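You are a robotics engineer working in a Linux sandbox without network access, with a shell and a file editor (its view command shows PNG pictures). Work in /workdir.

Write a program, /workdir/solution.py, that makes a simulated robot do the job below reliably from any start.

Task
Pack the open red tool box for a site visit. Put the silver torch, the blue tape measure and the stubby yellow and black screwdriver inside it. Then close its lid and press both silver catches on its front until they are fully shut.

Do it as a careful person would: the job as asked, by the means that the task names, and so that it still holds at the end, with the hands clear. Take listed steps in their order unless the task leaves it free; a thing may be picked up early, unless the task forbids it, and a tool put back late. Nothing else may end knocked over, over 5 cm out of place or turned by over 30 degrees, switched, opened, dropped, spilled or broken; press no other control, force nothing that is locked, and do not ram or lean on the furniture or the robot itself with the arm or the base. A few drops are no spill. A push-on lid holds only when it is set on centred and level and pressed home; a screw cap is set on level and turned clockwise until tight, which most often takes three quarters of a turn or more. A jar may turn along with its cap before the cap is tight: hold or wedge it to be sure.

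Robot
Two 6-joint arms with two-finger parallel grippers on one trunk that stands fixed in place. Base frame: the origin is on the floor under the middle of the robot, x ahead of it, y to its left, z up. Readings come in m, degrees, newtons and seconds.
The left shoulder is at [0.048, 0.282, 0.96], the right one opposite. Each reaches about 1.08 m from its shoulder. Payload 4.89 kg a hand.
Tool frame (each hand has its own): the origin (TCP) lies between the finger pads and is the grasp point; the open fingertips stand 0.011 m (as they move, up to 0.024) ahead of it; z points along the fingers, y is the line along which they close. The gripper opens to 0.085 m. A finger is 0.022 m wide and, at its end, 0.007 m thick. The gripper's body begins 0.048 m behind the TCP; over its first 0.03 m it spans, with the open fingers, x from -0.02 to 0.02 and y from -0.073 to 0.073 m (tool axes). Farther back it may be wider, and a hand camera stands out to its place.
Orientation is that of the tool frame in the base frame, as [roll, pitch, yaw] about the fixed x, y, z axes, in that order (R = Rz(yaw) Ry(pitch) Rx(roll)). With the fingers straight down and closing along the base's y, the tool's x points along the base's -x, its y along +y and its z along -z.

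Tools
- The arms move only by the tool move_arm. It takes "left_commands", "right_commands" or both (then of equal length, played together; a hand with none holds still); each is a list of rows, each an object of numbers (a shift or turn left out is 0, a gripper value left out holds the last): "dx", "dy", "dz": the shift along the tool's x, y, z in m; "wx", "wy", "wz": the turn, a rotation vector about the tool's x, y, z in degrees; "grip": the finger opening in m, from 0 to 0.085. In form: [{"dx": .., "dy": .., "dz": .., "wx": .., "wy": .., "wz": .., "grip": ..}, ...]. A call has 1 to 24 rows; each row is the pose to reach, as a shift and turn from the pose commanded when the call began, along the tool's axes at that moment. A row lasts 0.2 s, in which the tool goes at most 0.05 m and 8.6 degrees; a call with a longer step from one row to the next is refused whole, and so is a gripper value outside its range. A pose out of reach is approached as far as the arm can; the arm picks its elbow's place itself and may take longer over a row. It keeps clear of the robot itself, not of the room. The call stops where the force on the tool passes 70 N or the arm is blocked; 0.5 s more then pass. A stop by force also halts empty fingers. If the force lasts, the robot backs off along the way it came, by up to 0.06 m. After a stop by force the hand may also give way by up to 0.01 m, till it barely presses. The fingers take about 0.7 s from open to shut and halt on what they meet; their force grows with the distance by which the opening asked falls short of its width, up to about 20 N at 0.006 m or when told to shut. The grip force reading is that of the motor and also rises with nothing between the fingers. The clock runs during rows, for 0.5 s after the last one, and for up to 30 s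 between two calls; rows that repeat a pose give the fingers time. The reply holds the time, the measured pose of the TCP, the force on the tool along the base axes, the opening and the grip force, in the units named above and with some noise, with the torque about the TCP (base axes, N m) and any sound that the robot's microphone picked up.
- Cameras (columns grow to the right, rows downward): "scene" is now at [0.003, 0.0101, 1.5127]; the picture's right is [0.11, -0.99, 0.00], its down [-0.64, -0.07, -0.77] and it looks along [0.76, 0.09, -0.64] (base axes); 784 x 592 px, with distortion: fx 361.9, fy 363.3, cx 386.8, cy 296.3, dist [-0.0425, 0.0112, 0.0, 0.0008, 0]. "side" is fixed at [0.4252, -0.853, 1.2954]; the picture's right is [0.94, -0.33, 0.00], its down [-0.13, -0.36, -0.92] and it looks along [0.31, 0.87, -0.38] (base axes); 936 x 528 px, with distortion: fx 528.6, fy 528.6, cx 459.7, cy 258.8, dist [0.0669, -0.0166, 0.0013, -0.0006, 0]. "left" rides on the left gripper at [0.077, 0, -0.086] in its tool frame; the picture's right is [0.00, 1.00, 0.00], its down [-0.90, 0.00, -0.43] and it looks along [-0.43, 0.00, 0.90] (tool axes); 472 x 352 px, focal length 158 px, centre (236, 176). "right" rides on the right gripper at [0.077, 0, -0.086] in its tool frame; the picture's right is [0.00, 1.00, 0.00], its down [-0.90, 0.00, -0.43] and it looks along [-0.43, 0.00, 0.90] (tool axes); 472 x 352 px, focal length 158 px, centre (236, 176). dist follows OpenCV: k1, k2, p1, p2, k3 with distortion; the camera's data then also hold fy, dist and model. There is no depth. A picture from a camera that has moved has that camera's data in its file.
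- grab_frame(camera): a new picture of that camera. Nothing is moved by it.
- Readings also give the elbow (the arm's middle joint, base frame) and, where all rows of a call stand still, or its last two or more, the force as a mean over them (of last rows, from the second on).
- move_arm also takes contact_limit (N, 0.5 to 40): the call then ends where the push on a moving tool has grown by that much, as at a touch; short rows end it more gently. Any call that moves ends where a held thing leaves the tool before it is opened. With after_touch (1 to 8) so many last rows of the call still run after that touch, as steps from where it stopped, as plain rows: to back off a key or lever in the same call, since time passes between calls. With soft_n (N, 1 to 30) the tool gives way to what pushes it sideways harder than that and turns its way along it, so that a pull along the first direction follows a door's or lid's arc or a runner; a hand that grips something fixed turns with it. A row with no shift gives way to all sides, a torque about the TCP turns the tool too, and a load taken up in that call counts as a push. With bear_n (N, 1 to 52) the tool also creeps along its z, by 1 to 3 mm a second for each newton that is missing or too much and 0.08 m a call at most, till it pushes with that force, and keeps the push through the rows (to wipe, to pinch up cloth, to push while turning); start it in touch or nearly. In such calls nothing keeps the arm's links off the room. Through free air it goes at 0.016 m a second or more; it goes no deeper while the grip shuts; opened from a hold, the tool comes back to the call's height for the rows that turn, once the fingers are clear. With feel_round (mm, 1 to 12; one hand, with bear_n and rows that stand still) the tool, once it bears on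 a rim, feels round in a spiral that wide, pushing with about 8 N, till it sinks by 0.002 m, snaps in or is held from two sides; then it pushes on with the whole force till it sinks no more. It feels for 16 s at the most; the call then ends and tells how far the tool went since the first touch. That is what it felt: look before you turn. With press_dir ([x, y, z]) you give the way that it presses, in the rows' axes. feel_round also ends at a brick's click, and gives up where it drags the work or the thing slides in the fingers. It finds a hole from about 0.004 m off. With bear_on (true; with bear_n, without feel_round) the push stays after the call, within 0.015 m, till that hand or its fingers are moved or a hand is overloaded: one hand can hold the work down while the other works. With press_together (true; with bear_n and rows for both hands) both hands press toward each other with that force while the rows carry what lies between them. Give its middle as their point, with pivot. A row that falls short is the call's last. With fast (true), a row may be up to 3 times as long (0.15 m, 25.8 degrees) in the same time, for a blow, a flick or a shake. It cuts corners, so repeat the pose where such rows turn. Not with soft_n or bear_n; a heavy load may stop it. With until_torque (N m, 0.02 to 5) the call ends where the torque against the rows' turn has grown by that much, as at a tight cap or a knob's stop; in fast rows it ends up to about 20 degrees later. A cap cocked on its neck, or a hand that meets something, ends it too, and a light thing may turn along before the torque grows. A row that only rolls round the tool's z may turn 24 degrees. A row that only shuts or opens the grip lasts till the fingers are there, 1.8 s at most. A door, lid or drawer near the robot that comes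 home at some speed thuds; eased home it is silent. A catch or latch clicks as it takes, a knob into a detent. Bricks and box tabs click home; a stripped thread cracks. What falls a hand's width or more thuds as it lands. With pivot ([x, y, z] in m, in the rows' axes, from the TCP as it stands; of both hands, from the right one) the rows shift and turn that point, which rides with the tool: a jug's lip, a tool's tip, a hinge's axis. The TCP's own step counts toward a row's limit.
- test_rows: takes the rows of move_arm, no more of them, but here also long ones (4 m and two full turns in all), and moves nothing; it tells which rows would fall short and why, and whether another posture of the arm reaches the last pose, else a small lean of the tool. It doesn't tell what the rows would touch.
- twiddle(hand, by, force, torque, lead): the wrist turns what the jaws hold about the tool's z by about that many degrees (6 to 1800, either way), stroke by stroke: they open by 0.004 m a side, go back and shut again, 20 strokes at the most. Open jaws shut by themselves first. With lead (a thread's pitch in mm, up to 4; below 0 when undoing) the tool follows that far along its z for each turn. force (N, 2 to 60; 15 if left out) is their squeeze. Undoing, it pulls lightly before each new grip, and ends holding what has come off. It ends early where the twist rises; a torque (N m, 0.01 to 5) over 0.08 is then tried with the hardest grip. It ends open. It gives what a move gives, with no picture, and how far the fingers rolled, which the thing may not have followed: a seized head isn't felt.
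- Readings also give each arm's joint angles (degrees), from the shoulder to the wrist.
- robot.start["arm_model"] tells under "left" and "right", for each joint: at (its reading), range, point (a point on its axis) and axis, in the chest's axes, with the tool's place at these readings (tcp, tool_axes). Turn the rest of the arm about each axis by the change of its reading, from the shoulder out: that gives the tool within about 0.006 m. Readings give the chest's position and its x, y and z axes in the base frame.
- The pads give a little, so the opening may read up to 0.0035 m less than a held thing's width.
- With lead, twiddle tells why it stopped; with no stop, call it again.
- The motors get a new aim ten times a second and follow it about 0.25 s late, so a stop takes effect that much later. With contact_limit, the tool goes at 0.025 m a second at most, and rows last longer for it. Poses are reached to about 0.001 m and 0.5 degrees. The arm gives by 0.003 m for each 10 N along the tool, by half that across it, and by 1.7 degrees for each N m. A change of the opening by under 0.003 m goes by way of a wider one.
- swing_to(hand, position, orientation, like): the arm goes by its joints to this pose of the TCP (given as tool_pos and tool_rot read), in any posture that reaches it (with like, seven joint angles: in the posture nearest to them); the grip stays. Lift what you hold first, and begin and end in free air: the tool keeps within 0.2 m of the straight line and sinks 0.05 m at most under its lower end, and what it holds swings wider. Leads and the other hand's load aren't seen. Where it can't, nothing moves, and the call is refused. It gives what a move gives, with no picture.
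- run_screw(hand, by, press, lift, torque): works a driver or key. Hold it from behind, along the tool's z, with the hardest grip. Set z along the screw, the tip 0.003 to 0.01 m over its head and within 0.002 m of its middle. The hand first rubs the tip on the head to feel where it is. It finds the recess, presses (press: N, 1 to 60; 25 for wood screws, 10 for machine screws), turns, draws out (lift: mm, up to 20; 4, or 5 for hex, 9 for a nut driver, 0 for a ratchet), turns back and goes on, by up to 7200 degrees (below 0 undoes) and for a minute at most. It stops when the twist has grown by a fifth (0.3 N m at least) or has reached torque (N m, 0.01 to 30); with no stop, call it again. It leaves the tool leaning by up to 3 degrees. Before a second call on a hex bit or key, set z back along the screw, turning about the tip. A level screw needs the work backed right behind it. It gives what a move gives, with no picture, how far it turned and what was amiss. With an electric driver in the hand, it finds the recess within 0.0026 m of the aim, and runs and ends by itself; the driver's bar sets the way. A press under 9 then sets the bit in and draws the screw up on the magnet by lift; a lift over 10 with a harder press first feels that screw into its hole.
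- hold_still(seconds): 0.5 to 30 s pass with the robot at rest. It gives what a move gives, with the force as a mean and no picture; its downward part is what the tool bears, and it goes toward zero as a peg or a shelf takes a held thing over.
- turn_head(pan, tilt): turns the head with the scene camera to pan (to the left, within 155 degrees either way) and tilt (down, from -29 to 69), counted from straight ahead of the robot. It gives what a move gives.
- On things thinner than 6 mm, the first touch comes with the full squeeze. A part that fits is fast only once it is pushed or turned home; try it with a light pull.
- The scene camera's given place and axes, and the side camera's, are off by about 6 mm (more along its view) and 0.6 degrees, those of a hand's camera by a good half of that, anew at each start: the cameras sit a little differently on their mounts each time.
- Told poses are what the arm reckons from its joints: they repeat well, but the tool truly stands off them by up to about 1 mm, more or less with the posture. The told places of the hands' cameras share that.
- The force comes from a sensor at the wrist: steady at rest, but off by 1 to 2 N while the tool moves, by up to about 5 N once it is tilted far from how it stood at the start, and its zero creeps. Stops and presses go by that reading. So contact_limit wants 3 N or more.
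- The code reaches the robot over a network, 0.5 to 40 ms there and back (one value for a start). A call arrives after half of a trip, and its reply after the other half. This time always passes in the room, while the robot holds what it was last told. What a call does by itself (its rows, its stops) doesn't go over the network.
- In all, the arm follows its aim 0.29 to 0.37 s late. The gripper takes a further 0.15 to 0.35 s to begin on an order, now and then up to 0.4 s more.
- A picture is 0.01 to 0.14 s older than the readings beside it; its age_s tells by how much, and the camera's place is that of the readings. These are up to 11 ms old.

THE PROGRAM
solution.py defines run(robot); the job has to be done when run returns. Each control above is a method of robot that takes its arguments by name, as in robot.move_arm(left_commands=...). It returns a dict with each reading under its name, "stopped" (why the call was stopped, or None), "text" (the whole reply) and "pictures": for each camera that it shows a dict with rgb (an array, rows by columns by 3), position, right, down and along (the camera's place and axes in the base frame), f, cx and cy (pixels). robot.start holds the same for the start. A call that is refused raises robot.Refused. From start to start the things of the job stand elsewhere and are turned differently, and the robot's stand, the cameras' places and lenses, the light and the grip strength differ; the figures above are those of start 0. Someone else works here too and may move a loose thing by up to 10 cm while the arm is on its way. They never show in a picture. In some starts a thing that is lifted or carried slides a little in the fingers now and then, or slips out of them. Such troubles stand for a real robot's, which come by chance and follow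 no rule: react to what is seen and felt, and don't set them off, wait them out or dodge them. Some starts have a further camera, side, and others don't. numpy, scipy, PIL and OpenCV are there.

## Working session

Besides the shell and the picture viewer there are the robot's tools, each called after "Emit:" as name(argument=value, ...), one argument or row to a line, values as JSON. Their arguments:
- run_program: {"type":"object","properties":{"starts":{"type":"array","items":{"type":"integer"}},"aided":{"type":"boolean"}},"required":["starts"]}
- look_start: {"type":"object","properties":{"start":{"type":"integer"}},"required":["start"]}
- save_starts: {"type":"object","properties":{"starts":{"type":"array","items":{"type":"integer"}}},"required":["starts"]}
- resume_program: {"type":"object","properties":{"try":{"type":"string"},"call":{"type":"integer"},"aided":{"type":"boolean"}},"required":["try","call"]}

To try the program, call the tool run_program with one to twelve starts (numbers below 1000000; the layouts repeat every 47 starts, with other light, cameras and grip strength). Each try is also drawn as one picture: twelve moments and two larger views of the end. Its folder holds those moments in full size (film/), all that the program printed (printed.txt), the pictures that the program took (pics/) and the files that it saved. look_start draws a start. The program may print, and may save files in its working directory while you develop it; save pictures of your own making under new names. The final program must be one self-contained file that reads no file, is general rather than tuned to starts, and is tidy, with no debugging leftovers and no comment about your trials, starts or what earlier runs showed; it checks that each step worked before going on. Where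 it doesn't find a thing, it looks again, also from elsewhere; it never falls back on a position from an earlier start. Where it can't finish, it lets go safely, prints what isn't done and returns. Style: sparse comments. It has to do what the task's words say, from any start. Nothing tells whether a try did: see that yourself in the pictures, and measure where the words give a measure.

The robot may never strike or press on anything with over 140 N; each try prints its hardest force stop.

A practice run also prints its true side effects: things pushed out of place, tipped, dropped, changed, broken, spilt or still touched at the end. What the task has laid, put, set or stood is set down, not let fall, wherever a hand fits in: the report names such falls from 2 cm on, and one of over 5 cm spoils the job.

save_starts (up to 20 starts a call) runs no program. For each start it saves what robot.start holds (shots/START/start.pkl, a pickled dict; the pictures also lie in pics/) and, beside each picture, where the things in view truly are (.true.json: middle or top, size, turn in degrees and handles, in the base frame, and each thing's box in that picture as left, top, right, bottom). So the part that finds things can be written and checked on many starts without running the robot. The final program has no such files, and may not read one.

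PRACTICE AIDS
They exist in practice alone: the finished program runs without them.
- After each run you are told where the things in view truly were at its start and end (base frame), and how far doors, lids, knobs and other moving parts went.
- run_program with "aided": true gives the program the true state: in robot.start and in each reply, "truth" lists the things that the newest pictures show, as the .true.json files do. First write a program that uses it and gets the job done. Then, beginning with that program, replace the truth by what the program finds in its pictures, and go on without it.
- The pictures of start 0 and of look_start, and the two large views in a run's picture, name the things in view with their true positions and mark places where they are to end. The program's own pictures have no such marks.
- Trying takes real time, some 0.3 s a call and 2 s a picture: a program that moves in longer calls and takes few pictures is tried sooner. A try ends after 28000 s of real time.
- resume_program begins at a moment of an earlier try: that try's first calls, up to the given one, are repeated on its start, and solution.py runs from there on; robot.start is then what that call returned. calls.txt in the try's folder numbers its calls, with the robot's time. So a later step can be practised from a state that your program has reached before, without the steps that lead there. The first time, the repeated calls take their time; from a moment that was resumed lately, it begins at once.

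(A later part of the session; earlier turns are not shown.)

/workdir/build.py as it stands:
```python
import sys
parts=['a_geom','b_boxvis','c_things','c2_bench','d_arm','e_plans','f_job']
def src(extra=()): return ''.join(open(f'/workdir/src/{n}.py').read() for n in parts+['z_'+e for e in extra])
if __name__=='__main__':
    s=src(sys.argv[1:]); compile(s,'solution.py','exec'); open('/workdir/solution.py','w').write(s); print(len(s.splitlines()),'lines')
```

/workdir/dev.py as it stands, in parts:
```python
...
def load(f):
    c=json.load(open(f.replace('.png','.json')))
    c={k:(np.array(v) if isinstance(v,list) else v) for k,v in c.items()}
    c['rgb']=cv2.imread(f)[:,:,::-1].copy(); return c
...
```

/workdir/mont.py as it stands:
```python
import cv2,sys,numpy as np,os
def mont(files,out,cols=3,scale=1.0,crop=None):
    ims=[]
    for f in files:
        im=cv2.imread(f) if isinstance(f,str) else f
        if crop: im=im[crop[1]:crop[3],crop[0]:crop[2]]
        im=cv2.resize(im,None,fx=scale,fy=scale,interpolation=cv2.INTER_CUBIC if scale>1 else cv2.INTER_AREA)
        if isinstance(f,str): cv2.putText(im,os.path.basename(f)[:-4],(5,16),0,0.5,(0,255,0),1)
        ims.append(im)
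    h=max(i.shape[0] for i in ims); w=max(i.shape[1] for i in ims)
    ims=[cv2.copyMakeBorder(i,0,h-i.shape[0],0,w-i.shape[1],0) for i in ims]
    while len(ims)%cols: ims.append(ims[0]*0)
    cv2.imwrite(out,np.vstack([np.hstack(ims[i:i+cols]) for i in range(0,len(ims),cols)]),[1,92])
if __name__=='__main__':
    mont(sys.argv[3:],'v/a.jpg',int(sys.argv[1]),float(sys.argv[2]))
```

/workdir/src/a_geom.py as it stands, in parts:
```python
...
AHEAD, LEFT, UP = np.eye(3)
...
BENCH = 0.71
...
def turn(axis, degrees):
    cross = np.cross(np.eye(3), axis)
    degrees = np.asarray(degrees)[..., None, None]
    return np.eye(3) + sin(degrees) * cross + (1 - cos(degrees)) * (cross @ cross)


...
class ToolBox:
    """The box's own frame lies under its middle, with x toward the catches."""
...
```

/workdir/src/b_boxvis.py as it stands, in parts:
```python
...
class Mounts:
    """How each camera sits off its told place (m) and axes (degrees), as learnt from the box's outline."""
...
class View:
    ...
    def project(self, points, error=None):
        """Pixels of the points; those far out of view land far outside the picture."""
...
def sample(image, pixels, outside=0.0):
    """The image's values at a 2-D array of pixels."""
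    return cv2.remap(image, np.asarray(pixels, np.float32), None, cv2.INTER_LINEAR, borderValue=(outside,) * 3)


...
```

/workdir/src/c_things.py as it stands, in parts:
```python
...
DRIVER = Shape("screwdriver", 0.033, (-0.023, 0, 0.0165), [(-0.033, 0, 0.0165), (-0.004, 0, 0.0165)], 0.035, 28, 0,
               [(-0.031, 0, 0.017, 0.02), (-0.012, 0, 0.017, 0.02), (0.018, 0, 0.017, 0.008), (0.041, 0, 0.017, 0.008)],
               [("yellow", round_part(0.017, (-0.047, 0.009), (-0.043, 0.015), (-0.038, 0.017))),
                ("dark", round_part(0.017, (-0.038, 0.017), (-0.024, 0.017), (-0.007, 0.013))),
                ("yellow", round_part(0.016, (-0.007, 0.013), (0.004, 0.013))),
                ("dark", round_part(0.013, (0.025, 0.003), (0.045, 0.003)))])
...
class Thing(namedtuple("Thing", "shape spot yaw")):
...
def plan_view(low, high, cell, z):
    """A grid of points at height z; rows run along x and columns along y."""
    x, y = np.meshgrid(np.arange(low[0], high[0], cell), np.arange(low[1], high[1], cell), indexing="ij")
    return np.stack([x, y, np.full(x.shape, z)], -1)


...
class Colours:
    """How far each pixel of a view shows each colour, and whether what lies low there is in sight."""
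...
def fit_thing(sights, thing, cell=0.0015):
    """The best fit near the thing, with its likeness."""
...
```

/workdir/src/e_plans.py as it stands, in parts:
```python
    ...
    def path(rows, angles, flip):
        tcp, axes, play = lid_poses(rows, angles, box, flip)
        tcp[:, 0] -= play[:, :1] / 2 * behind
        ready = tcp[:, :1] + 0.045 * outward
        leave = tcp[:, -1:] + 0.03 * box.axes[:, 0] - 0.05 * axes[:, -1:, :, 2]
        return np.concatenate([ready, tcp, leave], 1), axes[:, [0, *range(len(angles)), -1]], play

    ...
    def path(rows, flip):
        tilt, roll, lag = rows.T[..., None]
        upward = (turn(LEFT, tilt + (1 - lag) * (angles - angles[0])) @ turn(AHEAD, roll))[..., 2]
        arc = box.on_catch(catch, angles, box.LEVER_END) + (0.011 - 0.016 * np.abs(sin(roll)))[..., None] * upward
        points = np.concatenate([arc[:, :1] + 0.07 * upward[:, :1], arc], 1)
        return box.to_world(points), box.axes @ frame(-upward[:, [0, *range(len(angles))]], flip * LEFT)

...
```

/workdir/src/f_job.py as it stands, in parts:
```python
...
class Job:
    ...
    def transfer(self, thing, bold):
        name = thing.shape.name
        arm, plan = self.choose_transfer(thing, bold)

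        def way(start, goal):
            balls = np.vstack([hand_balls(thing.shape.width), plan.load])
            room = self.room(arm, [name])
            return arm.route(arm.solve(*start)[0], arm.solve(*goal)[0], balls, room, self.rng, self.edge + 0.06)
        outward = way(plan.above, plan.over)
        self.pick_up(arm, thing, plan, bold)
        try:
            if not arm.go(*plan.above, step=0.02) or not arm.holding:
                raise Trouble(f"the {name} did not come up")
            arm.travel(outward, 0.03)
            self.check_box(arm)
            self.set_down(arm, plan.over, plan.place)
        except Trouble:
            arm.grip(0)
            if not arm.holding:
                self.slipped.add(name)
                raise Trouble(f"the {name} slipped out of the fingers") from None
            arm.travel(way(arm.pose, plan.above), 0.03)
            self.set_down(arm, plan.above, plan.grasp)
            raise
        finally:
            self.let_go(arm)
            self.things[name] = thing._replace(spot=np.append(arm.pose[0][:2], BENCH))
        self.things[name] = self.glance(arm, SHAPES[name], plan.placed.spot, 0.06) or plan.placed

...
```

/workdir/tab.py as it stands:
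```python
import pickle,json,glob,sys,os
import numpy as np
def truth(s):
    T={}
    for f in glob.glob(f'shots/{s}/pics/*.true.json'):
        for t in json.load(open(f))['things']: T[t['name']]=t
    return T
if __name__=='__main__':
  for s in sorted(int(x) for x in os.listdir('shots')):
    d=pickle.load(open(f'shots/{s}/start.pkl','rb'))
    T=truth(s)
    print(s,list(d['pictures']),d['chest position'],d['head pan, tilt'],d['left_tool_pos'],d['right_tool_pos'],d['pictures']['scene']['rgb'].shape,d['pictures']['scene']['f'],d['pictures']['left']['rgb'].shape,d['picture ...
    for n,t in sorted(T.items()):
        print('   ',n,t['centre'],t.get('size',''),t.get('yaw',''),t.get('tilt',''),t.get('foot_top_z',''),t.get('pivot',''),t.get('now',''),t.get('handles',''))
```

View /workdir/v/a.jpg

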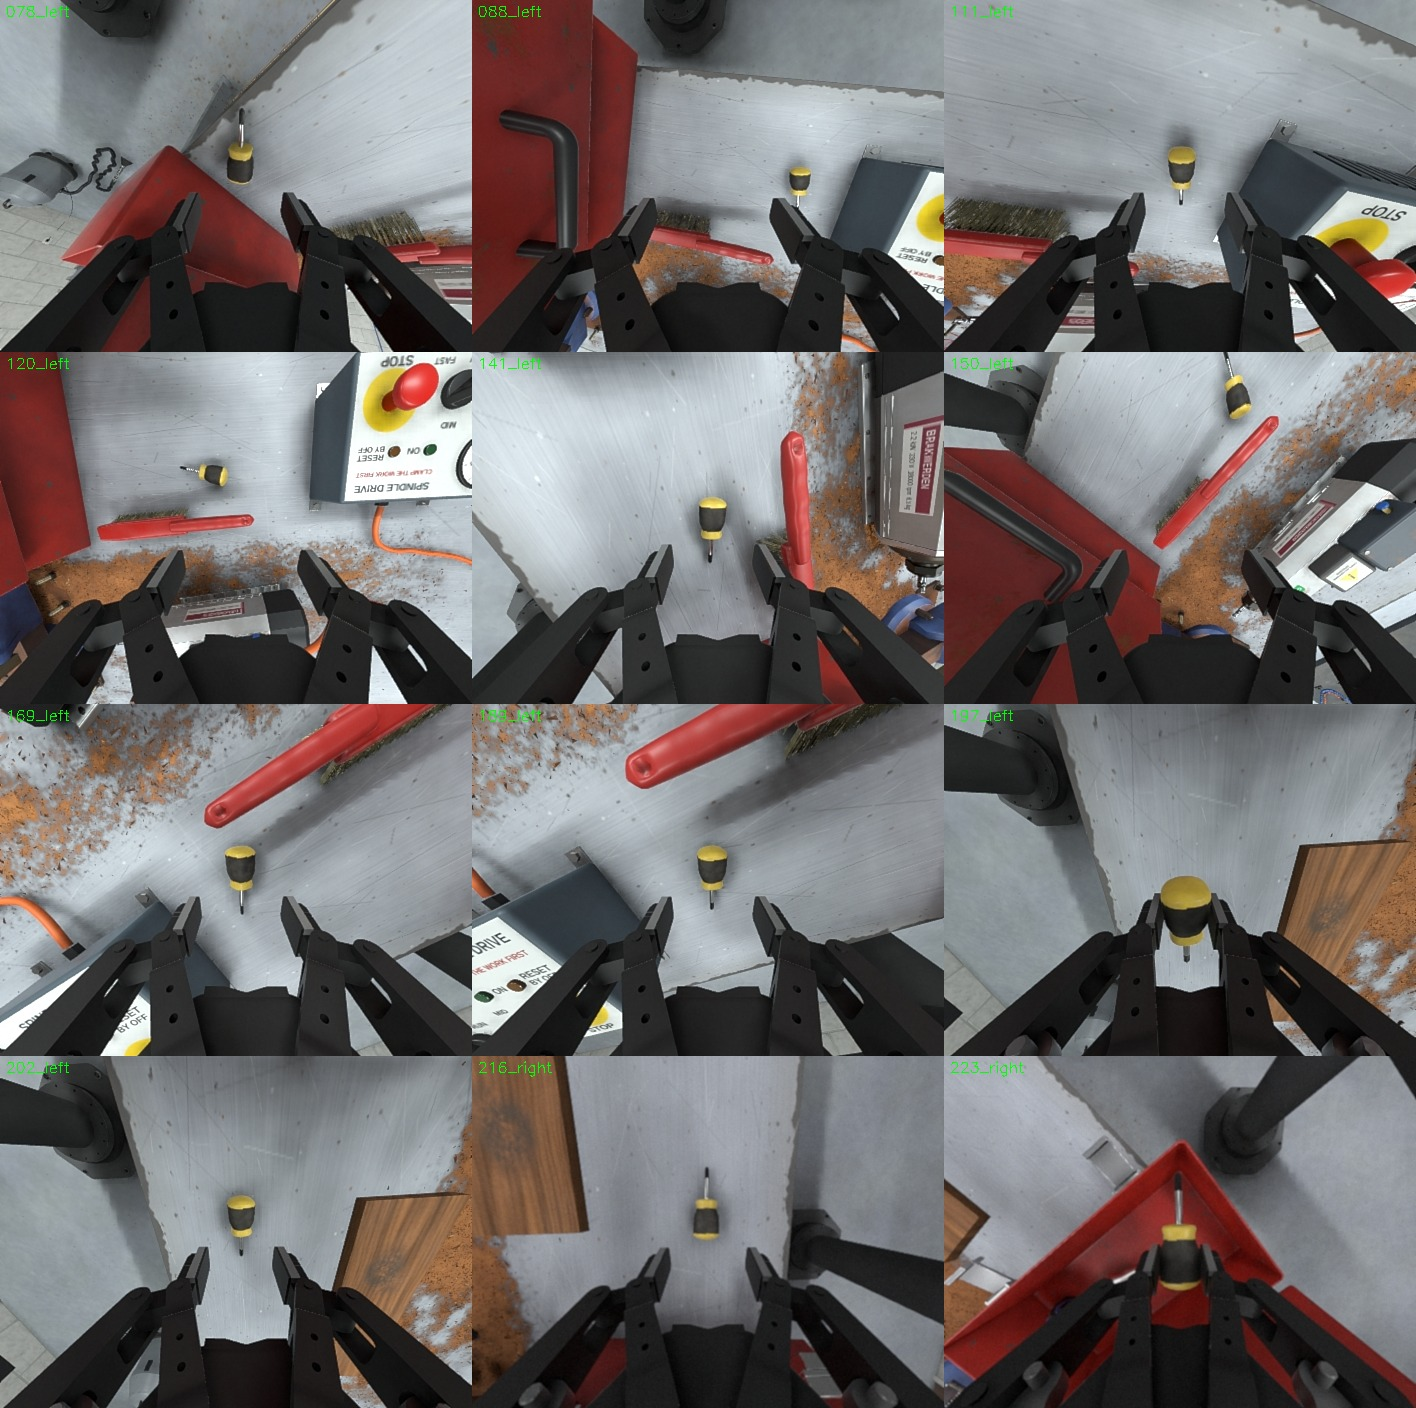

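```bash
cd /workdir && for d in runs/022* runs/026* runs/029* runs/032*; do echo "$(basename $d): $(grep -v '^Done' $d/printed.txt | sed 's/ out of the fingers//; s/the //g' | uniq -c | tr -s ' ' | tr '\n' ';')"; done; cat src/z_dev.py; cat sumlog.py
```

```text
022_start1001:  2 tape measure slipped;
022_start1003: 
022_start1005: 
022_start1007: 
022_start1009: 
022_start1011: 
022_start1013: 
022_start1015:  1 tape measure slipped;
022_start1017:  1 grip missed screwdriver;
022_start1019:  2 torch slipped;
022_start997:  1 grip missed screwdriver;
022_start999: 
026_start2029:  1 tape measure slipped; 7 found no safe way to move tape measure; 1 gave up on tape measure; 1 Not done: pack tape measure, close lid, shut catch 1, shut catch 2;
026_start2033:  1 no clear way for right arm;
026_start2035:  1 tape measure has moved;
026_start2083: 
026_start2095:  1 tape measure slipped; 1 screwdriver slipped; 7 found no safe way to move screwdriver; 1 gave up on screwdriver; 1 Not done: pack screwdriver, close lid, shut catch 1, shut catch 2;
026_start2097:  1 tape measure slipped;
029_start3013: 
029_start3019:  1 screwdriver slipped; 6 found no safe way to move screwdriver; 1 fingers met something above screwdriver; 1 gave up on screwdriver; 1 Not done: pack screwdriver, close lid, shut catch 1, shut catch 2;
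029_start3027: 
029_start3029: 
029_start3031: 
029_start3033:  1 grip missed screwdriver;
029_start3037:  1 grip missed screwdriver; 1 screwdriver slipped;
029_start3039: 
029_start3041: 
029_start3067:  2 found no safe way to move torch; 1 tape measure slipped; 1 grip missed tape measure; 1 torch slipped;
029_start3085: 
029_start3087:  1 torch has moved;
032_start34: 
032_start35:  1 torch slipped;
032_start36: 
032_start37:  4 screwdriver slipped;
032_start38:  1 fingers met something above torch; 1 tape measure slipped;
032_start39:  1 torch slipped; 1 grip missed screwdriver;
032_start40: 
032_start41: 
032_start42: 
032_start43: 

import pickle as _pk, time as _tm
TRUTH={}; _PICS=[]; _F=open('log.txt','w'); _T0=_tm.time()
np.set_printoptions(precision=1,suppress=True,linewidth=200)
def _log(*a): print(f'{_tm.time()-_T0:.0f}',*a,file=_F,flush=True)
def _upd(r):
    for t in r.get('truth') or []: TRUTH[t['name']]=t
def _true_box():
    T=TRUTH
    a=np.array(T['left tool box catch']['pivot']);b=np.array(T['right tool box catch']['pivot']);h=np.array(T['tool box lid']['pivot'])
    f=(a+b)/2-h; l=b-a; yaw=np.degrees(np.angle(complex(*f[:2])+complex(*l[:2])*-1j))
    c=(a+b)/2*0.103/0.212+h*0.109/0.212
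    return np.array([c[0],c[1],yaw])
def _view(self,camera):
    import sys
    r=self.robot.grab_frame(camera=camera); _upd(r)
    who=[]; f=sys._getframe(1)
    while f: who.append(f.f_code.co_name); f=f.f_back
    B=np.vstack([arm.body() for arm in self.arms])
    _PICS.append(dict(cam=camera,balls=B,edge=self.edge,who=who[:6],truth=dict(TRUTH),gaps=[a.gap for a in self.arms],mounts=self.mounts.error.copy(),box=self.box and (self.box.pose,self.box.lid),
        things={k:(t.shape.height,t.spot,t.yaw) for k,t in self.things.items()},clutter=self.clutter.astype(np.float16)))
    if 'close_views' in who: _PICS[-1]['target']=_TG[0]
    _pk.dump(_PICS,open('meta.pkl','wb'))
    return View(camera,r['pictures'][camera],self.mounts,B)
Job.view=_view
def _wrap(owner,name,after=None,before=None):
    f=getattr(owner,name) if owner else globals()[name]
    def g(*a,**k):
        if before: before(*a,**k)
        r=f(*a,**k)
        if after: after(r,*a,**k)
        return r
    if owner: setattr(owner,name,g)
    else: globals()[name]=g
def _sent(r,arm,rows,**k):
    _upd(arm.reply); T=TRUTH
    st=[T[n].get('now') for n in ('tool box lid','left tool box catch','right tool box catch') if n in T]
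    _log('  mv',arm.side[0],len(rows),k.get('contact_limit',''),rows[0].get('grip',''),'t',round(arm.reply['clock']),np.round(arm.pose[0]*1e3),'gap',round(arm.gap*1e3,1),arm.reading('grasp_force'),'F',arm.reading('ft_force'),st,arm.reply.get('heard',''),(arm.reply['stopped'] or '')[:75])
_wrap(Arm,'send',_sent)
def _boxed(r,job,views,*a):
    p=job.box.pose
    if TRUTH: t=_true_box(); e=np.r_[(p-t)[:2]*1e3,(p[2]-t[2]+180)%360-180]
    else: e=''
    _log('box',[v.name[0] for v in views],p*(1e3,1e3,1),job.box.lid,'err',e,'moved',r,'pic',len(_PICS))
_wrap(Job,'find_box',_boxed)
for _n in ('plan_transfer','plan_lid','plan_pinch','plan_press','plan_vantage'):
    _wrap(None,_n,lambda r,arm,*a,_n=_n,**k:_log(_n,arm.side,round(r[0],1)))
_wrap(Arm,'route',lambda r,*a,**k:_log('route',len(r),r[-1]))
for _n in ('seek','close_lid','shut_catch'):
    _wrap(Job,_n,None,lambda job,*a,_n=_n:_log('==',_n,*a))
def _found(r,views,shapes,*a,**k):
    name=shapes[0].name
    t=TRUTH.get({'screwdriver':'stubby screwdriver'}.get(name,name))
    _log('find',name,[v.view.name[0] for v in views],'pic',len(_PICS),[(round(float(s),2),th.shape.height,np.round(th.spot[:2]*1e3).tolist(),round(float(th.yaw))) for s,th in r[:2]],t and (t['centre'],t['yaw'],t.get('tilt')))
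_wrap(None,'find_things',_found)
_ti=Trouble.__init__
def _tr(self,*a): _ti(self,*a); _log('TROUBLE',*a)
Trouble.__init__=_tr
_TG=[0]
_wrap(Job,'look_at',lambda r,job,t:_log('seen',r,'clutter',len(job.clutter)),lambda job,t:(_TG.__setitem__(0,t),_log('look',t*1e3)))
_wrap(Job,'do',None,lambda job:_upd(job.robot.start))
import sys,re,glob
for d in sorted(sum((glob.glob(f'runs/{a}*') for a in sys.argv[1:]),[])):
    L=open(d+'/log.txt').read().splitlines()
    errs=[]; ev=[]; plans=[]; last=None; sec=''; finds=[]
    for l in L:
        w=l.split()
        if w[1]=='==': sec=(w[2]+' '+w[3])[:12]
        if w[1]=='box' and 'err [' in l:
            e=[float(x) for x in l.split('err [')[1].split(']')[0].split()]; errs.append(round((e[0]**2+e[1]**2)**.5))
        if w[1].startswith('plan_') and w[1]!='plan_vantage':
            if last==w[1] and (w[1]!='plan_press' or w[2]=='right'): plans[-1]=(plans[-1][0],min(plans[-1][1],float(w[3])),plans[-1][2]+1)
            else: plans.append((w[1][5:7],float(w[3]),1))
        if w[1]!='find' and w[1]!='mv' and w[1]!='route': last=w[1]
        if w[1]=='mv':
            F=[float(x) for x in l.split('F [')[1].split(']')[0].split(',')]
            if 'thud' in l: ev.append(f'thud@{sec}')
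            if max(map(abs,F))>8: ev.append(f'F{max(map(abs,F)):.0f}@{sec}')
            if 'stopped' in l and 'changed by' not in l: ev.append(l.split('hand):')[-1][:40]+'@'+sec)
        if w[1]=='TROUBLE': ev.append(' '.join(w[2:]))
    print(d[5:],'boxerr',max(errs[1:]),errs[-4:],' '.join(f'{a}{c:.0f}'+'*'*(n>2) for a,c,n in plans),ev)
```

```bash
cd /workdir && ls runs/032_start38/pics | grep png | head -24 | tr '\n' ' '; echo; ls runs/032_start39/pics | grep png | tr '\n' ' '
```

```text
000_left.png 000_right.png 000_scene.png 000_side.png 004_scene.png 005_left.png 006_right.png 009_right.png 011_right.png 013_right.png 014_scene.png 018_right.png 025_right.png 027_right.png 029_right.png 030_scene.png 032_right.png 035_right.png 037_right.png 038_scene.png 044_right.png 051_scene.png 052_right.png 059_right.png 
000_left.png 000_right.png 000_scene.png 000_side.png 003_scene.png 004_left.png 005_right.png 008_right.png 010_right.png 012_right.png 013_scene.png 016_scene.png 017_left.png 018_right.png 022_right.png 030_scene.png 031_right.png 037_right.png 042_left.png 045_left.png 047_left.png 048_scene.png 052_left.png 063_left.png 065_left.png 067_left.png 068_scene.png 070_left.png 073_left.png 075_left.png 076_scene.png 080_left.png 088_scene.png 089_left.png 095_left.png 100_right.png 102_right.png 104_right.png 105_scene.png 108_scene.png 109_left.png 110_right.png 114_right.png 121_scene.png 122_right.png 127_right.png 133_left.png 135_left.png 137_left.png 138_scene.png 141_left.png 147_scene.png 148_left.png 154_left.png 157_left.png 159_left.png 161_left.png 162_scene.png 165_left.png 173_left.png 175_left.png 177_left.png 178_scene.png 180_left.png 182_left.png 184_left.png 185_scene.png 188_left.png 194_scene.png 195_left.png 200_left.png 204_left.png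 206_left.png 208_left.png 209_scene.png 213_scene.png 214_right.png 224_scene.png 225_left.png 226_right.png 228_left.png 230_left.png 232_left.png 233_scene.png 236_scene.png 237_left.png 244_left.png 247_left.png 249_left.png 250_scene.png 254_scene.png 255_left.png 
```

Emit:
run_program(
  starts=[44,45,46],
)

```text
start 44: the program ran to its end; ended at 502 s after 241 calls; force stops 0; side effects: none; picture: runs/033_start44/film.png
truly, at the start (base frame, m): torch middle [0.824, -0.351, 0.732], turned -81.0 degrees; tool box middle [0.753, 0.012, 0.777], turned 0.0 degrees; tape measure middle [0.631, -0.406, 0.743], turned 105.0 degrees; stubby screwdriver middle [0.819, 0.6, 0.726], turned -21.0 degrees; tool box lid middle [0.753, 0.163, 0.942], turned to 105.0 degrees (shut 0.0, open 105.0); left tool box catch middle [0.633, -0.124, 0.812], turned to 70.0 degrees (shut 0.0, open 70.0); right tool box catch middle [0.873, -0.124, 0.812], turned to 70.0 degrees (shut 0.0, open 70.0)
truly, at the end (base frame, m): torch middle [0.754, 0.021, 0.736], turned 25.0 degrees; tool box middle [0.753, 0.012, 0.777], turned 0.0 degrees; tape measure middle [0.624, 0.043, 0.747], turned 135.0 degrees; stubby screwdriver middle [0.866, -0.013, 0.723], turned 125.0 degrees; tool box lid middle [0.753, 0.019, 0.859], turned to -0.0 degrees (shut 0.0, open 105.0); left tool box catch middle [0.634, -0.099, 0.843], turned to 0.0 degrees (shut 0.0, open 70.0); right tool box catch middle [0.874, -0.098, 0.843], turned to 0.0 degrees (shut 0.0, open 70.0)
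truly, parts that move: tool box lid turns from 0 (shut) to 105 (open) degrees: 105 at the start, -0 to 105 on the way, -0 at the end; left tool box catch turns from 0 (shut) to 70 (open) degrees: 70 at the start, -0 to 70 on the way, 0 at the end; right tool box catch turns from 0 (shut) to 70 (open) degrees: 70 at the start, 0 to 70 on the way, 0 at the end; vice handle turns from 0 (shut) to -360 (open) degrees: -0.7 at the start, -0.7 to -0.7 on the way, -0.7 at the end; sliding vice jaw slides from -78 (shut) to 32 (open) mm: 0 at the start, 0 to 0 on the way, 0 at the end; emergency stop button slides from 0 (shut) to 8 (open) mm: 0 at the start, 0 to 0 on the way, 0 at the end; speed dial turns from 0 (shut) to 260 (open) degrees: 0 at the start, 0 to 0 on the way, 0 at the end; run switch turns from 0 (shut) to 70 (open) degrees: 0 at the start, 0 to 0 on the way, 0 at the end
the torch slipped out of the fingers
the screwdriver slipped out of the fingers
found no safe way to move the screwdriver
found no safe way to move the screwdriver
Done.

start 45: the program ran to its end; ended at 289 s after 136 calls; force stops 0; side effects: none; picture: runs/033_start45/film.png
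truly, at the start (base frame, m): torch middle [0.804, -0.341, 0.732], turned -88.0 degrees; tool box middle [0.722, 0.073, 0.777], turned 77.0 degrees; tape measure middle [0.635, -0.284, 0.743], turned -126.0 degrees; stubby screwdriver middle [0.74, 0.393, 0.726], turned -34.0 degrees; tool box lid middle [0.575, 0.107, 0.942], turned to 105.0 degrees (shut 0.0, open 105.0); left tool box catch middle [0.828, -0.074, 0.812], turned to 70.0 degrees (shut 0.0, open 70.0); right tool box catch middle [0.881, 0.16, 0.812], turned to 70.0 degrees (shut 0.0, open 70.0)
truly, at the end (base frame, m): torch middle [0.699, 0.077, 0.736], turned -84.0 degrees; tool box middle [0.721, 0.073, 0.777], turned 77.0 degrees; tape measure middle [0.691, -0.069, 0.747], turned 39.0 degrees; stubby screwdriver middle [0.758, 0.179, 0.73], turned 31.0 degrees; tool box lid middle [0.715, 0.075, 0.859], turned to -0.0 degrees (shut 0.0, open 105.0); left tool box catch middle [0.803, -0.068, 0.843], turned to 0.0 degrees (shut 0.0, open 70.0); right tool box catch middle [0.856, 0.166, 0.843], turned to 0.0 degrees (shut 0.0, open 70.0)
truly, parts that move: tool box lid turns from 0 (shut) to 105 (open) degrees: 105 at the start, -0 to 105 on the way, -0 at the end; left tool box catch turns from 0 (shut) to 70 (open) degrees: 70 at the start, -0 to 70 on the way, 0 at the end; right tool box catch turns from 0 (shut) to 70 (open) degrees: 70 at the start, 0 to 70 on the way, 0 at the end; vice handle turns from 0 (shut) to -360 (open) degrees: -0.7 at the start, -0.7 to -0.7 on the way, -0.7 at the end; emergency stop button slides from 0 (shut) to 8 (open) mm: 0 at the start, 0 to 0 on the way, 0 at the end; spindle collet turns from 0 (shut) to 360 (open) degrees: 0 at the start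, 0 to 0 on the way, 0 at the end; speed dial turns from 0 (shut) to 260 (open) degrees: 0 at the start, 0 to 0 on the way, 0 at the end; sliding vice jaw slides from -78 (shut) to 32 (open) mm: 0 at the start, 0 to 0 on the way, 0 at the end
Done.

start 46: the program ran to its end; ended at 474 s after 213 calls; force stops 0; side effects: none; picture: runs/033_start46/film.png
truly, at the start (base frame, m): torch middle [0.713, -0.192, 0.732], turned 161.0 degrees; tool box middle [0.77, 0.161, 0.777], turned -11.0 degrees; tape measure middle [0.694, -0.355, 0.743], turned 19.0 degrees; stubby screwdriver middle [0.696, 0.371, 0.726], turned 89.0 degrees; tool box lid middle [0.799, 0.309, 0.942], turned to 105.0 degrees (shut 0.0, open 105.0); left tool box catch middle [0.626, 0.051, 0.812], turned to 70.0 degrees (shut 0.0, open 70.0); right tool box catch middle [0.861, 0.004, 0.812], turned to 70.0 degrees (shut 0.0, open 70.0)
truly, at the end (base frame, m): torch middle [0.775, 0.173, 0.736], turned -172.0 degrees; tool box middle [0.77, 0.161, 0.777], turned -11.0 degrees; tape measure middle [0.647, 0.222, 0.747], turned -52.0 degrees; stubby screwdriver middle [0.658, 0.151, 0.728], turned 64.0 degrees; tool box lid middle [0.771, 0.167, 0.859], turned to -0.0 degrees (shut 0.0, open 105.0); left tool box catch middle [0.631, 0.075, 0.843], turned to 0.0 degrees (shut 0.0, open 70.0); right tool box catch middle [0.866, 0.029, 0.843], turned to 0.0 degrees (shut 0.0, open 70.0)
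truly, parts that move: tool box lid turns from 0 (shut) to 105 (open) degrees: 105 at the start, -0 to 105 on the way, -0 at the end; left tool box catch turns from 0 (shut) to 70 (open) degrees: 70 at the start, -0 to 70 on the way, 0 at the end; right tool box catch turns from 0 (shut) to 70 (open) degrees: 70 at the start, -0 to 70 on the way, 0 at the end; vice handle turns from 0 (shut) to -360 (open) degrees: -0.7 at the start, -0.7 to -0.7 on the way, -0.7 at the end; sliding vice jaw slides from -78 (shut) to 32 (open) mm: 0 at the start, 0 to 0 on the way, 0 at the end; spindle collet turns from 0 (shut) to 360 (open) degrees: 0 at the start, 0 to 0 on the way, 0 at the end; emergency stop button slides from 0 (shut) to 8 (open) mm: 0 at the start, 0 to 0 on the way, 0 at the end; speed dial turns from 0 (shut) to 260 (open) degrees: 0 at the start, 0 to 0 on the way, 0 at the end
the screwdriver slipped out of the fingers
the screwdriver slipped out of the fingers
Done.
```

```bash
cd /workdir && cat > solution.py <<'E'
def run(robot):
    r = robot.start
    print(r["stopped"], r.get("heard"), r["clock"], *[r["left_" + k] for k in ("tool_pos", "tool_rot", "ft_force", "finger_gap", "grasp_force", "joint angles")])
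    for c in ("scene", "left"):
        robot.grab_frame(camera=c)
E
for s in 032_start37 033_start44 033_start46 029_start3037; do echo $s; python3 - <<E
L=[l.split() for l in open('runs/$s/calls.txt')]
t=[0]+[float(l[1]) for l in L]; k=[' ']+[l[3][0] for l in L]
for i in range(5,len(t)-2):
    if ''.join(k[i-4:i+2])=='gmmmmm' and 3.9<t[i-3]-t[i-4]<4.6 and 1.1<t[i+1]-t[i]<1.4: print(' slip call',i,round(t[i]-t[i-1],1))
E
done
```

```text
032_start37
 slip call 67 2.7
 slip call 94 2.0
 slip call 121 2.4
033_start44
033_start46
 slip call 73 2.6
 slip call 100 5.9
029_start3037
```

Emit:
resume_program(
  try="032_start37",
  call=67,
)

```text
start 37: the program ran to its end; ended at 131 s after 2 calls; force stops 0; side effects: none; picture: runs/034_start37/film.png
truly, at the start (base frame, m): torch middle [0.73, -0.298, 0.732], turned 67.0 degrees; tool box middle [0.716, 0.058, 0.777], turned -6.0 degrees; tape measure middle [0.611, -0.381, 0.743], turned 149.0 degrees; stubby screwdriver middle [0.591, 0.258, 0.726], turned 136.0 degrees; tool box lid middle [0.731, 0.208, 0.942], turned to 105.0 degrees (shut 0.0, open 105.0); left tool box catch middle [0.584, -0.066, 0.812], turned to 70.0 degrees (shut 0.0, open 70.0); right tool box catch middle [0.823, -0.089, 0.812], turned to 70.0 degrees (shut 0.0, open 70.0)
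truly, at the end (base frame, m): torch middle [0.708, 0.067, 0.736], turned -17.0 degrees; tool box middle [0.716, 0.058, 0.777], turned -6.0 degrees; tape measure middle [0.848, 0.037, 0.747], turned -51.0 degrees; stubby screwdriver middle [0.745, 0.527, 0.724], turned 7.0 degrees; tool box lid middle [0.731, 0.208, 0.942], turned to 105.0 degrees (shut 0.0, open 105.0); left tool box catch middle [0.584, -0.066, 0.812], turned to 70.0 degrees (shut 0.0, open 70.0); right tool box catch middle [0.823, -0.089, 0.812], turned to 70.0 degrees (shut 0.0, open 70.0); hand brush middle [0.875, 0.359, 0.749], turned -87.0 degrees; emergency stop button middle [0.721, 0.668, 0.837], slid to 0.0 (shut 0.0, open 0.008)
truly, parts that move: tool box lid turns from 0 (shut) to 105 (open) degrees: 105 at the start, 105 to 105 on the way, 105 at the end; left tool box catch turns from 0 (shut) to 70 (open) degrees: 70 at the start, 70 to 70 on the way, 70 at the end; right tool box catch turns from 0 (shut) to 70 (open) degrees: 70 at the start, 70 to 70 on the way, 70 at the end; emergency stop button slides from 0 (shut) to 8 (open) mm: 0 at the start, 0 to 0 on the way, 0 at the end; vice handle turns from 0 (shut) to -360 (open) degrees: -0.7 at the start, -0.7 to -0.7 on the way, -0.7 at the end; sliding vice jaw slides from -78 (shut) to 32 (open) mm: 0 at the start, 0 to 0 on the way, 0 at the end; spindle collet turns from 0 (shut) to 360 (open) degrees: 0 at the start, 0 to 0 on the way, 0 at the end; speed dial turns from 0 (shut) to 260 (open) degrees: 0 at the start, 0 to 0 on the way, 0 at the end
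stopped in row 11 (left hand): the held thing left the tool; the commanded pose is now the measured one thud 130.7 [0.6418, 0.3389, 1.0248] [174.2, 12.1, 124.3] [0.7, 0.3, -1.1] 0.0 24.4 [-8.7, 7.3, 0.0, 103.5, 121.3, 81.7, -63.1]
```

Emit:
resume_program(
  try="032_start37",
  call=148,
)

```text
start 37: the program ran to its end; ended at 271 s after 2 calls; force stops 0; side effects: stubby screwdriver was dropped, not set down; stubby screwdriver was let fall 22 cm into its place; picture: runs/035_start37/film.png
truly, at the start (base frame, m): torch middle [0.73, -0.298, 0.732], turned 67.0 degrees; tool box middle [0.716, 0.058, 0.777], turned -6.0 degrees; tape measure middle [0.611, -0.381, 0.743], turned 149.0 degrees; stubby screwdriver middle [0.591, 0.258, 0.726], turned 136.0 degrees; tool box lid middle [0.731, 0.208, 0.942], turned to 105.0 degrees (shut 0.0, open 105.0); left tool box catch middle [0.584, -0.066, 0.812], turned to 70.0 degrees (shut 0.0, open 70.0); right tool box catch middle [0.823, -0.089, 0.812], turned to 70.0 degrees (shut 0.0, open 70.0)
truly, at the end (base frame, m): torch middle [0.716, 0.114, 0.736], turned -2.0 degrees; tool box middle [0.725, 0.105, 0.777], turned 8.0 degrees; tape measure middle [0.86, 0.12, 0.747], turned -37.0 degrees; stubby screwdriver middle [0.786, 0.163, 0.73], turned -162.0 degrees; tool box lid middle [0.704, 0.254, 0.942], turned to 105.0 degrees (shut 0.0, open 105.0); left tool box catch middle [0.626, -0.047, 0.812], turned to 70.0 degrees (shut 0.0, open 70.0); right tool box catch middle [0.864, -0.012, 0.812], turned to 70.0 degrees (shut 0.0, open 70.0)
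truly, parts that move: tool box lid turns from 0 (shut) to 105 (open) degrees: 105 at the start, 101.6 to 105 on the way, 105 at the end; left tool box catch turns from 0 (shut) to 70 (open) degrees: 70 at the start, 70 to 70 on the way, 70 at the end; right tool box catch turns from 0 (shut) to 70 (open) degrees: 70 at the start, 70 to 70 on the way, 70 at the end; vice handle turns from 0 (shut) to -360 (open) degrees: -0.7 at the start, -0.7 to -0.7 on the way, -0.7 at the end; sliding vice jaw slides from -78 (shut) to 32 (open) mm: 0 at the start, 0 to 0 on the way, 0 at the end; spindle collet turns from 0 (shut) to 360 (open) degrees: 0 at the start, 0 to 0 on the way, 0 at the end
None None 271.3 [0.7506, -0.1671, 1.2903] [-141.9, -11.6, -132.1] [0.3, 0.3, 0.0] 0.0 20.9 [27.0, 47.8, 0.0, 16.0, 99.6, 71.7, 84.9]
```

Emit:
resume_program(
  try="029_start3019",
  call=68,
)

```text
start 3019: the program ran to its end; ended at 155 s after 2 calls; force stops 0; side effects: stubby screwdriver is still touched; picture: runs/036_start3019/film.png
truly, at the start (base frame, m): torch middle [0.831, -0.259, 0.732], turned -5.0 degrees; tool box middle [0.807, -0.003, 0.777], turned -9.0 degrees; tape measure middle [0.88, -0.45, 0.743], turned -92.0 degrees; stubby screwdriver middle [0.851, 0.398, 0.726], turned -132.0 degrees; tool box lid middle [0.83, 0.146, 0.942], turned to 105.0 degrees (shut 0.0, open 105.0); left tool box catch middle [0.667, -0.119, 0.812], turned to 70.0 degrees (shut 0.0, open 70.0); right tool box catch middle [0.904, -0.156, 0.812], turned to 70.0 degrees (shut 0.0, open 70.0)
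truly, at the end (base frame, m): torch middle [0.812, 0.006, 0.736], turned -11.0 degrees; tool box middle [0.807, -0.003, 0.777], turned -9.0 degrees; tape measure middle [0.948, 0.013, 0.747], turned -136.0 degrees; stubby screwdriver middle [0.894, -0.004, 1.027], turned 5.0 degrees; tool box lid middle [0.83, 0.146, 0.942], turned to 105.0 degrees (shut 0.0, open 105.0); left tool box catch middle [0.667, -0.119, 0.812], turned to 70.0 degrees (shut 0.0, open 70.0); right tool box catch middle [0.904, -0.156, 0.812], turned to 70.0 degrees (shut 0.0, open 70.0); vice handle middle [1.053, -0.015, 0.772], turned to -0.7 degrees (shut 0.0, open -360.0); sliding vice jaw middle [1.208, -0.009, 0.815], slid to 0.0 (shut -0.078, open 0.032); taped wooden board middle [1.267, 0.0, 1.134], turned -88.0 degrees; masking tape strip middle [1.244, 0.151, 1.144], turned -88.0 degrees
truly, parts that move: tool box lid turns from 0 (shut) to 105 (open) degrees: 105 at the start, 105 to 105 on the way, 105 at the end; left tool box catch turns from 0 (shut) to 70 (open) degrees: 70 at the start, 70 to 70 on the way, 70 at the end; right tool box catch turns from 0 (shut) to 70 (open) degrees: 70 at the start, 70 to 70 on the way, 70 at the end; spindle collet turns from 0 (shut) to 360 (open) degrees: 0 at the start, 0 to 0 on the way, 0 at the end; vice handle turns from 0 (shut) to -360 (open) degrees: -0.7 at the start, -0.7 to -0.7 on the way, -0.7 at the end; sliding vice jaw slides from -78 (shut) to 32 (open) mm: 0 at the start, 0 to 0 on the way, 0 at the end
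None None 154.5 [0.8716, -0.0045, 1.0288] [-175.0, 15.3, -177.6] [1.6, -0.1, -0.8] 0.0355 36.1 [19.5, 56.3, 0.0, 28.2, 100.5, 91.0, 21.0]
```

```bash
cd /workdir && cp solution.py old/stub_print.py && python3 build.py
```

```text
1501 lines
```

```bash
cd /workdir && cat > solution.py <<'E'
import numpy as np
from scipy.spatial.transform import Rotation
def run(robot):
    r = robot.start
    def show(r):
        g = robot.grab_frame(camera="left")
        R = Rotation.from_euler("xyz", r["left_tool_rot"], degrees=True).as_matrix()
        t = [t for t in g["truth"] if "screw" in t["name"]]
        loc = np.round((np.array(t[0]["centre"]) - r["left_tool_pos"]) @ R * 1e3, 1) if t else None
        print(r["clock"], round(r["left_tool_pos"][2], 3), loc, t and t[0].get("tilt"), r["left_finger_gap"], r["left_grasp_force"], r["left_ft_force"], r["stopped"], r.get("heard"))
        return R
    for i in range(12):
        R = show(r)
        if r["left_finger_gap"] < 0.004:
            break
        d = np.array([0.0025, 0.001, 0.011]) @ R
        r = robot.move_arm(left_commands=[dict(dx=d[0]*k, dy=d[1]*k, dz=d[2]*k) for k in (1, 2, 3)])
E
```

```text
(no output)
```

Emit:
resume_program(
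  try="032_start37",
  call=66,
  aided=true,
)

```text
start 37: the program ran to its end; ended at 143 s after 24 calls; force stops 0; side effects: stubby screwdriver is still touched; picture: runs/037_start37/film.png
truly, at the start (base frame, m): torch middle [0.73, -0.298, 0.732], turned 67.0 degrees; tool box middle [0.716, 0.058, 0.777], turned -6.0 degrees; tape measure middle [0.611, -0.381, 0.743], turned 149.0 degrees; stubby screwdriver middle [0.591, 0.258, 0.726], turned 136.0 degrees; tool box lid middle [0.731, 0.208, 0.942], turned to 105.0 degrees (shut 0.0, open 105.0); left tool box catch middle [0.584, -0.066, 0.812], turned to 70.0 degrees (shut 0.0, open 70.0); right tool box catch middle [0.823, -0.089, 0.812], turned to 70.0 degrees (shut 0.0, open 70.0)
truly, at the end (base frame, m): torch middle [0.708, 0.067, 0.736], turned -17.0 degrees; tool box middle [0.716, 0.058, 0.777], turned -6.0 degrees; tape measure middle [0.848, 0.037, 0.747], turned -51.0 degrees; stubby screwdriver middle [0.667, 0.323, 1.198], turned 133.0 degrees; tool box lid middle [0.731, 0.208, 0.942], turned to 105.0 degrees (shut 0.0, open 105.0); left tool box catch middle [0.584, -0.066, 0.812], turned to 70.0 degrees (shut 0.0, open 70.0); right tool box catch middle [0.823, -0.089, 0.812], turned to 70.0 degrees (shut 0.0, open 70.0)
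truly, parts that move: tool box lid turns from 0 (shut) to 105 (open) degrees: 105 at the start, 105 to 105 on the way, 105 at the end; left tool box catch turns from 0 (shut) to 70 (open) degrees: 70 at the start, 70 to 70 on the way, 70 at the end; right tool box catch turns from 0 (shut) to 70 (open) degrees: 70 at the start, 70 to 70 on the way, 70 at the end; emergency stop button slides from 0 (shut) to 8 (open) mm: 0 at the start, 0 to 0 on the way, 0 at the end; vice handle turns from 0 (shut) to -360 (open) degrees: -0.7 at the start, -0.7 to -0.7 on the way, -0.7 at the end; sliding vice jaw slides from -78 (shut) to 32 (open) mm: 0 at the start, 0 to 0 on the way, 0 at the end; spindle collet turns from 0 (shut) to 360 (open) degrees: 0 at the start, 0 to 0 on the way, 0 at the end; speed dial turns from 0 (shut) to 260 (open) degrees: 0 at the start, 0 to 0 on the way, 0 at the end
128.0 0.82 [16.8  0.1  9.5] 0 0.0364 29.4 [0.6, 0.1, -0.8] None None
129.3 0.853 [17.3  0.1  9.1] 0 0.0364 28.6 [0.6, 0.6, -0.8] None None
130.5 0.886 [17.3  0.1  9.3] 0 0.0364 29.6 [0.5, 0.4, -1.2] None None
131.8 0.919 [17.2 -0.6  9.8] 0 0.0364 28.9 [0.4, 0.0, -0.9] None None
133.0 0.952 [17.1  0.7  9.7] 0 0.0364 29.9 [0.1, 0.2, -0.4] None None
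134.3 0.985 [16.7  0.1 10.1] 2 0.036 28.4 [0.9, 0.1, -1.4] None None
135.5 1.018 [16.8  0.4 11. ] 5 0.0355 26.7 [0.4, -0.1, -1.0] None None
136.8 1.05 [17.9  0.7 11.3] 5 0.0355 27.1 [0.8, -0.1, -1.0] None None
138.0 1.084 [17.9  0.6 11.9] 8 0.0352 26.0 [1.0, 0.1, -1.0] None None
139.3 1.116 [17.8  0.5 11.3] 8 0.0352 25.5 [0.1, -0.1, -1.2] None None
140.5 1.149 [17.4  1.  11.3] 8 0.0352 26.4 [0.4, 0.2, -1.0] None None
141.8 1.182 [17.8  0.7 11. ] 8 0.0352 25.7 [0.3, -0.2, -1.0] None None
```

Emit:
resume_program(
  try="033_start46",
  call=72,
  aided=true,
)

```text
start 46: the program ran to its end; ended at 166 s after 24 calls; force stops 0; side effects: stubby screwdriver is still touched; picture: runs/038_start46/film.png
truly, at the start (base frame, m): torch middle [0.713, -0.192, 0.732], turned 161.0 degrees; tool box middle [0.77, 0.161, 0.777], turned -11.0 degrees; tape measure middle [0.694, -0.355, 0.743], turned 19.0 degrees; stubby screwdriver middle [0.696, 0.371, 0.726], turned 89.0 degrees; tool box lid middle [0.799, 0.309, 0.942], turned to 105.0 degrees (shut 0.0, open 105.0); left tool box catch middle [0.626, 0.051, 0.812], turned to 70.0 degrees (shut 0.0, open 70.0); right tool box catch middle [0.861, 0.004, 0.812], turned to 70.0 degrees (shut 0.0, open 70.0)
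truly, at the end (base frame, m): torch middle [0.775, 0.173, 0.736], turned -172.0 degrees; tool box middle [0.77, 0.161, 0.777], turned -11.0 degrees; tape measure middle [0.647, 0.222, 0.747], turned -52.0 degrees; stubby screwdriver middle [0.784, 0.447, 1.192], turned 89.0 degrees; tool box lid middle [0.799, 0.309, 0.942], turned to 105.0 degrees (shut 0.0, open 105.0); left tool box catch middle [0.626, 0.051, 0.812], turned to 70.0 degrees (shut 0.0, open 70.0); right tool box catch middle [0.861, 0.004, 0.812], turned to 70.0 degrees (shut 0.0, open 70.0)
truly, parts that move: tool box lid turns from 0 (shut) to 105 (open) degrees: 105 at the start, 105 to 105 on the way, 105 at the end; left tool box catch turns from 0 (shut) to 70 (open) degrees: 70 at the start, 70 to 70 on the way, 70 at the end; right tool box catch turns from 0 (shut) to 70 (open) degrees: 70 at the start, 70 to 70 on the way, 70 at the end; sliding vice jaw slides from -78 (shut) to 32 (open) mm: 0 at the start, 0 to 0 on the way, 0 at the end; spindle collet turns from 0 (shut) to 360 (open) degrees: 0 at the start, 0 to 0 on the way, 0 at the end; emergency stop button slides from 0 (shut) to 8 (open) mm: 0 at the start, 0 to 0 on the way, 0 at the end; speed dial turns from 0 (shut) to 260 (open) degrees: 0 at the start, 0 to 0 on the way, 0 at the end; run switch turns from 0 (shut) to 70 (open) degrees: 0 at the start, 0 to 0 on the way, 0 at the end
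149.8 0.814 [17.8  0.7  5.6] 1 0.0351 37.7 [0.0, 0.3, -1.1] None None
151.1 0.846 [18.3  0.1  7.1] 5 0.0343 38.0 [0.3, 0.6, -0.1] None None
152.4 0.88 [17.8  0.7  7. ] 5 0.0343 37.5 [-0.8, 1.4, -0.6] None None
153.8 0.913 [18.8  0.2  8.9] 8 0.0339 38.3 [0.5, 0.4, -0.7] None None
155.1 0.945 [18.6  0.3  9.3] 8 0.0339 37.9 [-0.3, 0.4, -0.7] None None
156.4 0.979 [19.   0.6  9.4] 8 0.0339 37.8 [-0.6, 1.1, -0.2] None None
157.8 1.012 [19.   1.   8.6] 8 0.0339 38.2 [0.0, 1.0, -0.6] None None
159.1 1.045 [19.3  0.3  9.3] 8 0.0339 38.2 [0.1, 0.8, 0.1] None None
160.4 1.078 [19.3  0.5  9.1] 8 0.0339 38.1 [0.4, 0.8, -1.0] None None
161.8 1.11 [19.1  0.4  9. ] 8 0.0339 38.4 [0.0, 0.6, -1.0] None None
163.1 1.144 [18.5  0.   9.6] 8 0.0339 37.8 [0.1, 0.8, -0.5] None None
164.4 1.177 [18.   0.8  8.8] 8 0.0339 38.5 [-0.5, 1.1, -0.1] None None
```

```bash
cd /workdir && cp solution.py old/stub_creep.py && python3 build.py
```

```text
1501 lines
```

```bash
cd /workdir && cat > tprof.py <<'E'
from lib import *
ims=[]
for f,(x,y,yaw) in (('029_start3019/pics/079_left',(0.851,0.398,-132)),('032_start37/pics/078_left',(0.591,0.258,136)),('032_start37/pics/111_left',(0.745,0.527,7))):
    v=View('left',load(f'runs/{f}.png'),Mounts())
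    box=ToolBox((2,2,0))
    val,th=fit_thing([Colours(v,box)],Thing(DRIVER,np.array([x,y,BENCH]),yaw))
    print(f,val,(th.spot-(x,y,BENCH))@turn(UP,yaw)*1e3,th.yaw)
    P=plan_view((-0.03,-0.06),(0.03,0.06),0.0001,0.0165)[...,[1,0,2]]
    im=sample(v.rgb,v.project(P@turn(UP,th.yaw).T+th.spot))[...,::-1].astype(np.uint8).copy()
    for mm in range(-50,60,10):
        cv2.line(im,(600+mm*10,0),(600+mm*10,60),(0,0,255),1); cv2.putText(im,str(mm),(590+mm*10,80),0,0.6,(0,0,255),2)
    for mm in (-34,-12): cv2.line(im,(600+mm*10,90),(600+mm*10,600),(0,255,0),1)
    ims.append(im)
mont(ims,'v/a.jpg',1,0.6)
E
OMP_NUM_THREADS=1 python3 tprof.py; python3 - <<'E'
import json
T=json.load(open('/workdir/shots/0/pics/000_left.true.json')) if __import__('os').path.exists('/workdir/shots/0/pics/000_left.true.json') else None
print(str(T)[:1500])
E
```

```text
029_start3019/pics/079_left 0.76921356 [-4.16  1.63  0.  ] -132.0
032_start37/pics/078_left 0.65599537 [ 8.37 -6.3   0.  ] 133.0
032_start37/pics/111_left 0.69300854 [-2.38  9.82  0.  ] 14.5
{'time_s': 0.0, 'things': [{'name': 'torch', 'centre': [0.788, -0.33, 0.732], 'size': [0.167, 0.044, 0.044], 'yaw': 135.0, 'tilt': 0, 'foot_top_z': [0.71, 0.754], 'handles': [[0.805, -0.346, 0.728]], 'box': [91, 180, 116, 209]}, {'name': 'tool box', 'centre': [0.803, 0.0, 0.777], 'size': [0.4, 0.214, 0.135], 'yaw': -90.0, 'tilt': 0, 'foot_top_z': [0.71, 0.845], 'box': [106, 178, 227, 239]}, {'name': 'tape measure', 'centre': [0.653, -0.279, 0.743], 'size': [0.072, 0.032, 0.067], 'yaw': -44.0, 'tilt': 1, 'foot_top_z': [0.71, 0.777], 'box': [87, 157, 113, 177]}, {'name': 'stubby screwdriver', 'centre': [0.828, 0.489, 0.726], 'size': [0.095, 0.036, 0.033], 'yaw': -60.0, 'tilt': 0, 'foot_top_z': [0.71, 0.743], 'handles': [[0.815, 0.511, 0.726]],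 'box': [281, 196, 303, 206]}, {'name': 'tool box lid', 'centre': [0.954, 0.0, 0.942], 'handles': [[0.984, 0.0, 1.047]], 'moves': 'turns', 'axis': [0.0, 1.0, 0.0], 'pivot': [0.913, 0.0, 0.845], 'now': 105.0, 'shut_open': [0.0, 105.0], 'box': [111, 240, 225, 310]}, {'name': 'left tool box catch', 'centre': [0.667, 0.12, 0.812], 'handles': [[0.647, 0.12, 0.809]], 'moves': 'turns', 'axis': [0.0, -1.0, 0.0], 'pivot': [0.701, 0.12, 0.81], 'now': 70.0, 'shut_open': [0.0, 70.0], 'box': [193, 171, 207, 189]}, {'name': 'right tool box catch', 'centre': [0.667, -0.12, 0.812], 'handles': [[0.647, -0.12, 0.809]], 'moves': 'turns', 'axis': [0.0, -1.0, 0.0], 'pivot': [0.701, -0.12, 0.81], 'now': 70.0, 'shut_open': [0.0, 70.0], 'box': [121, 171, 140, 189
```

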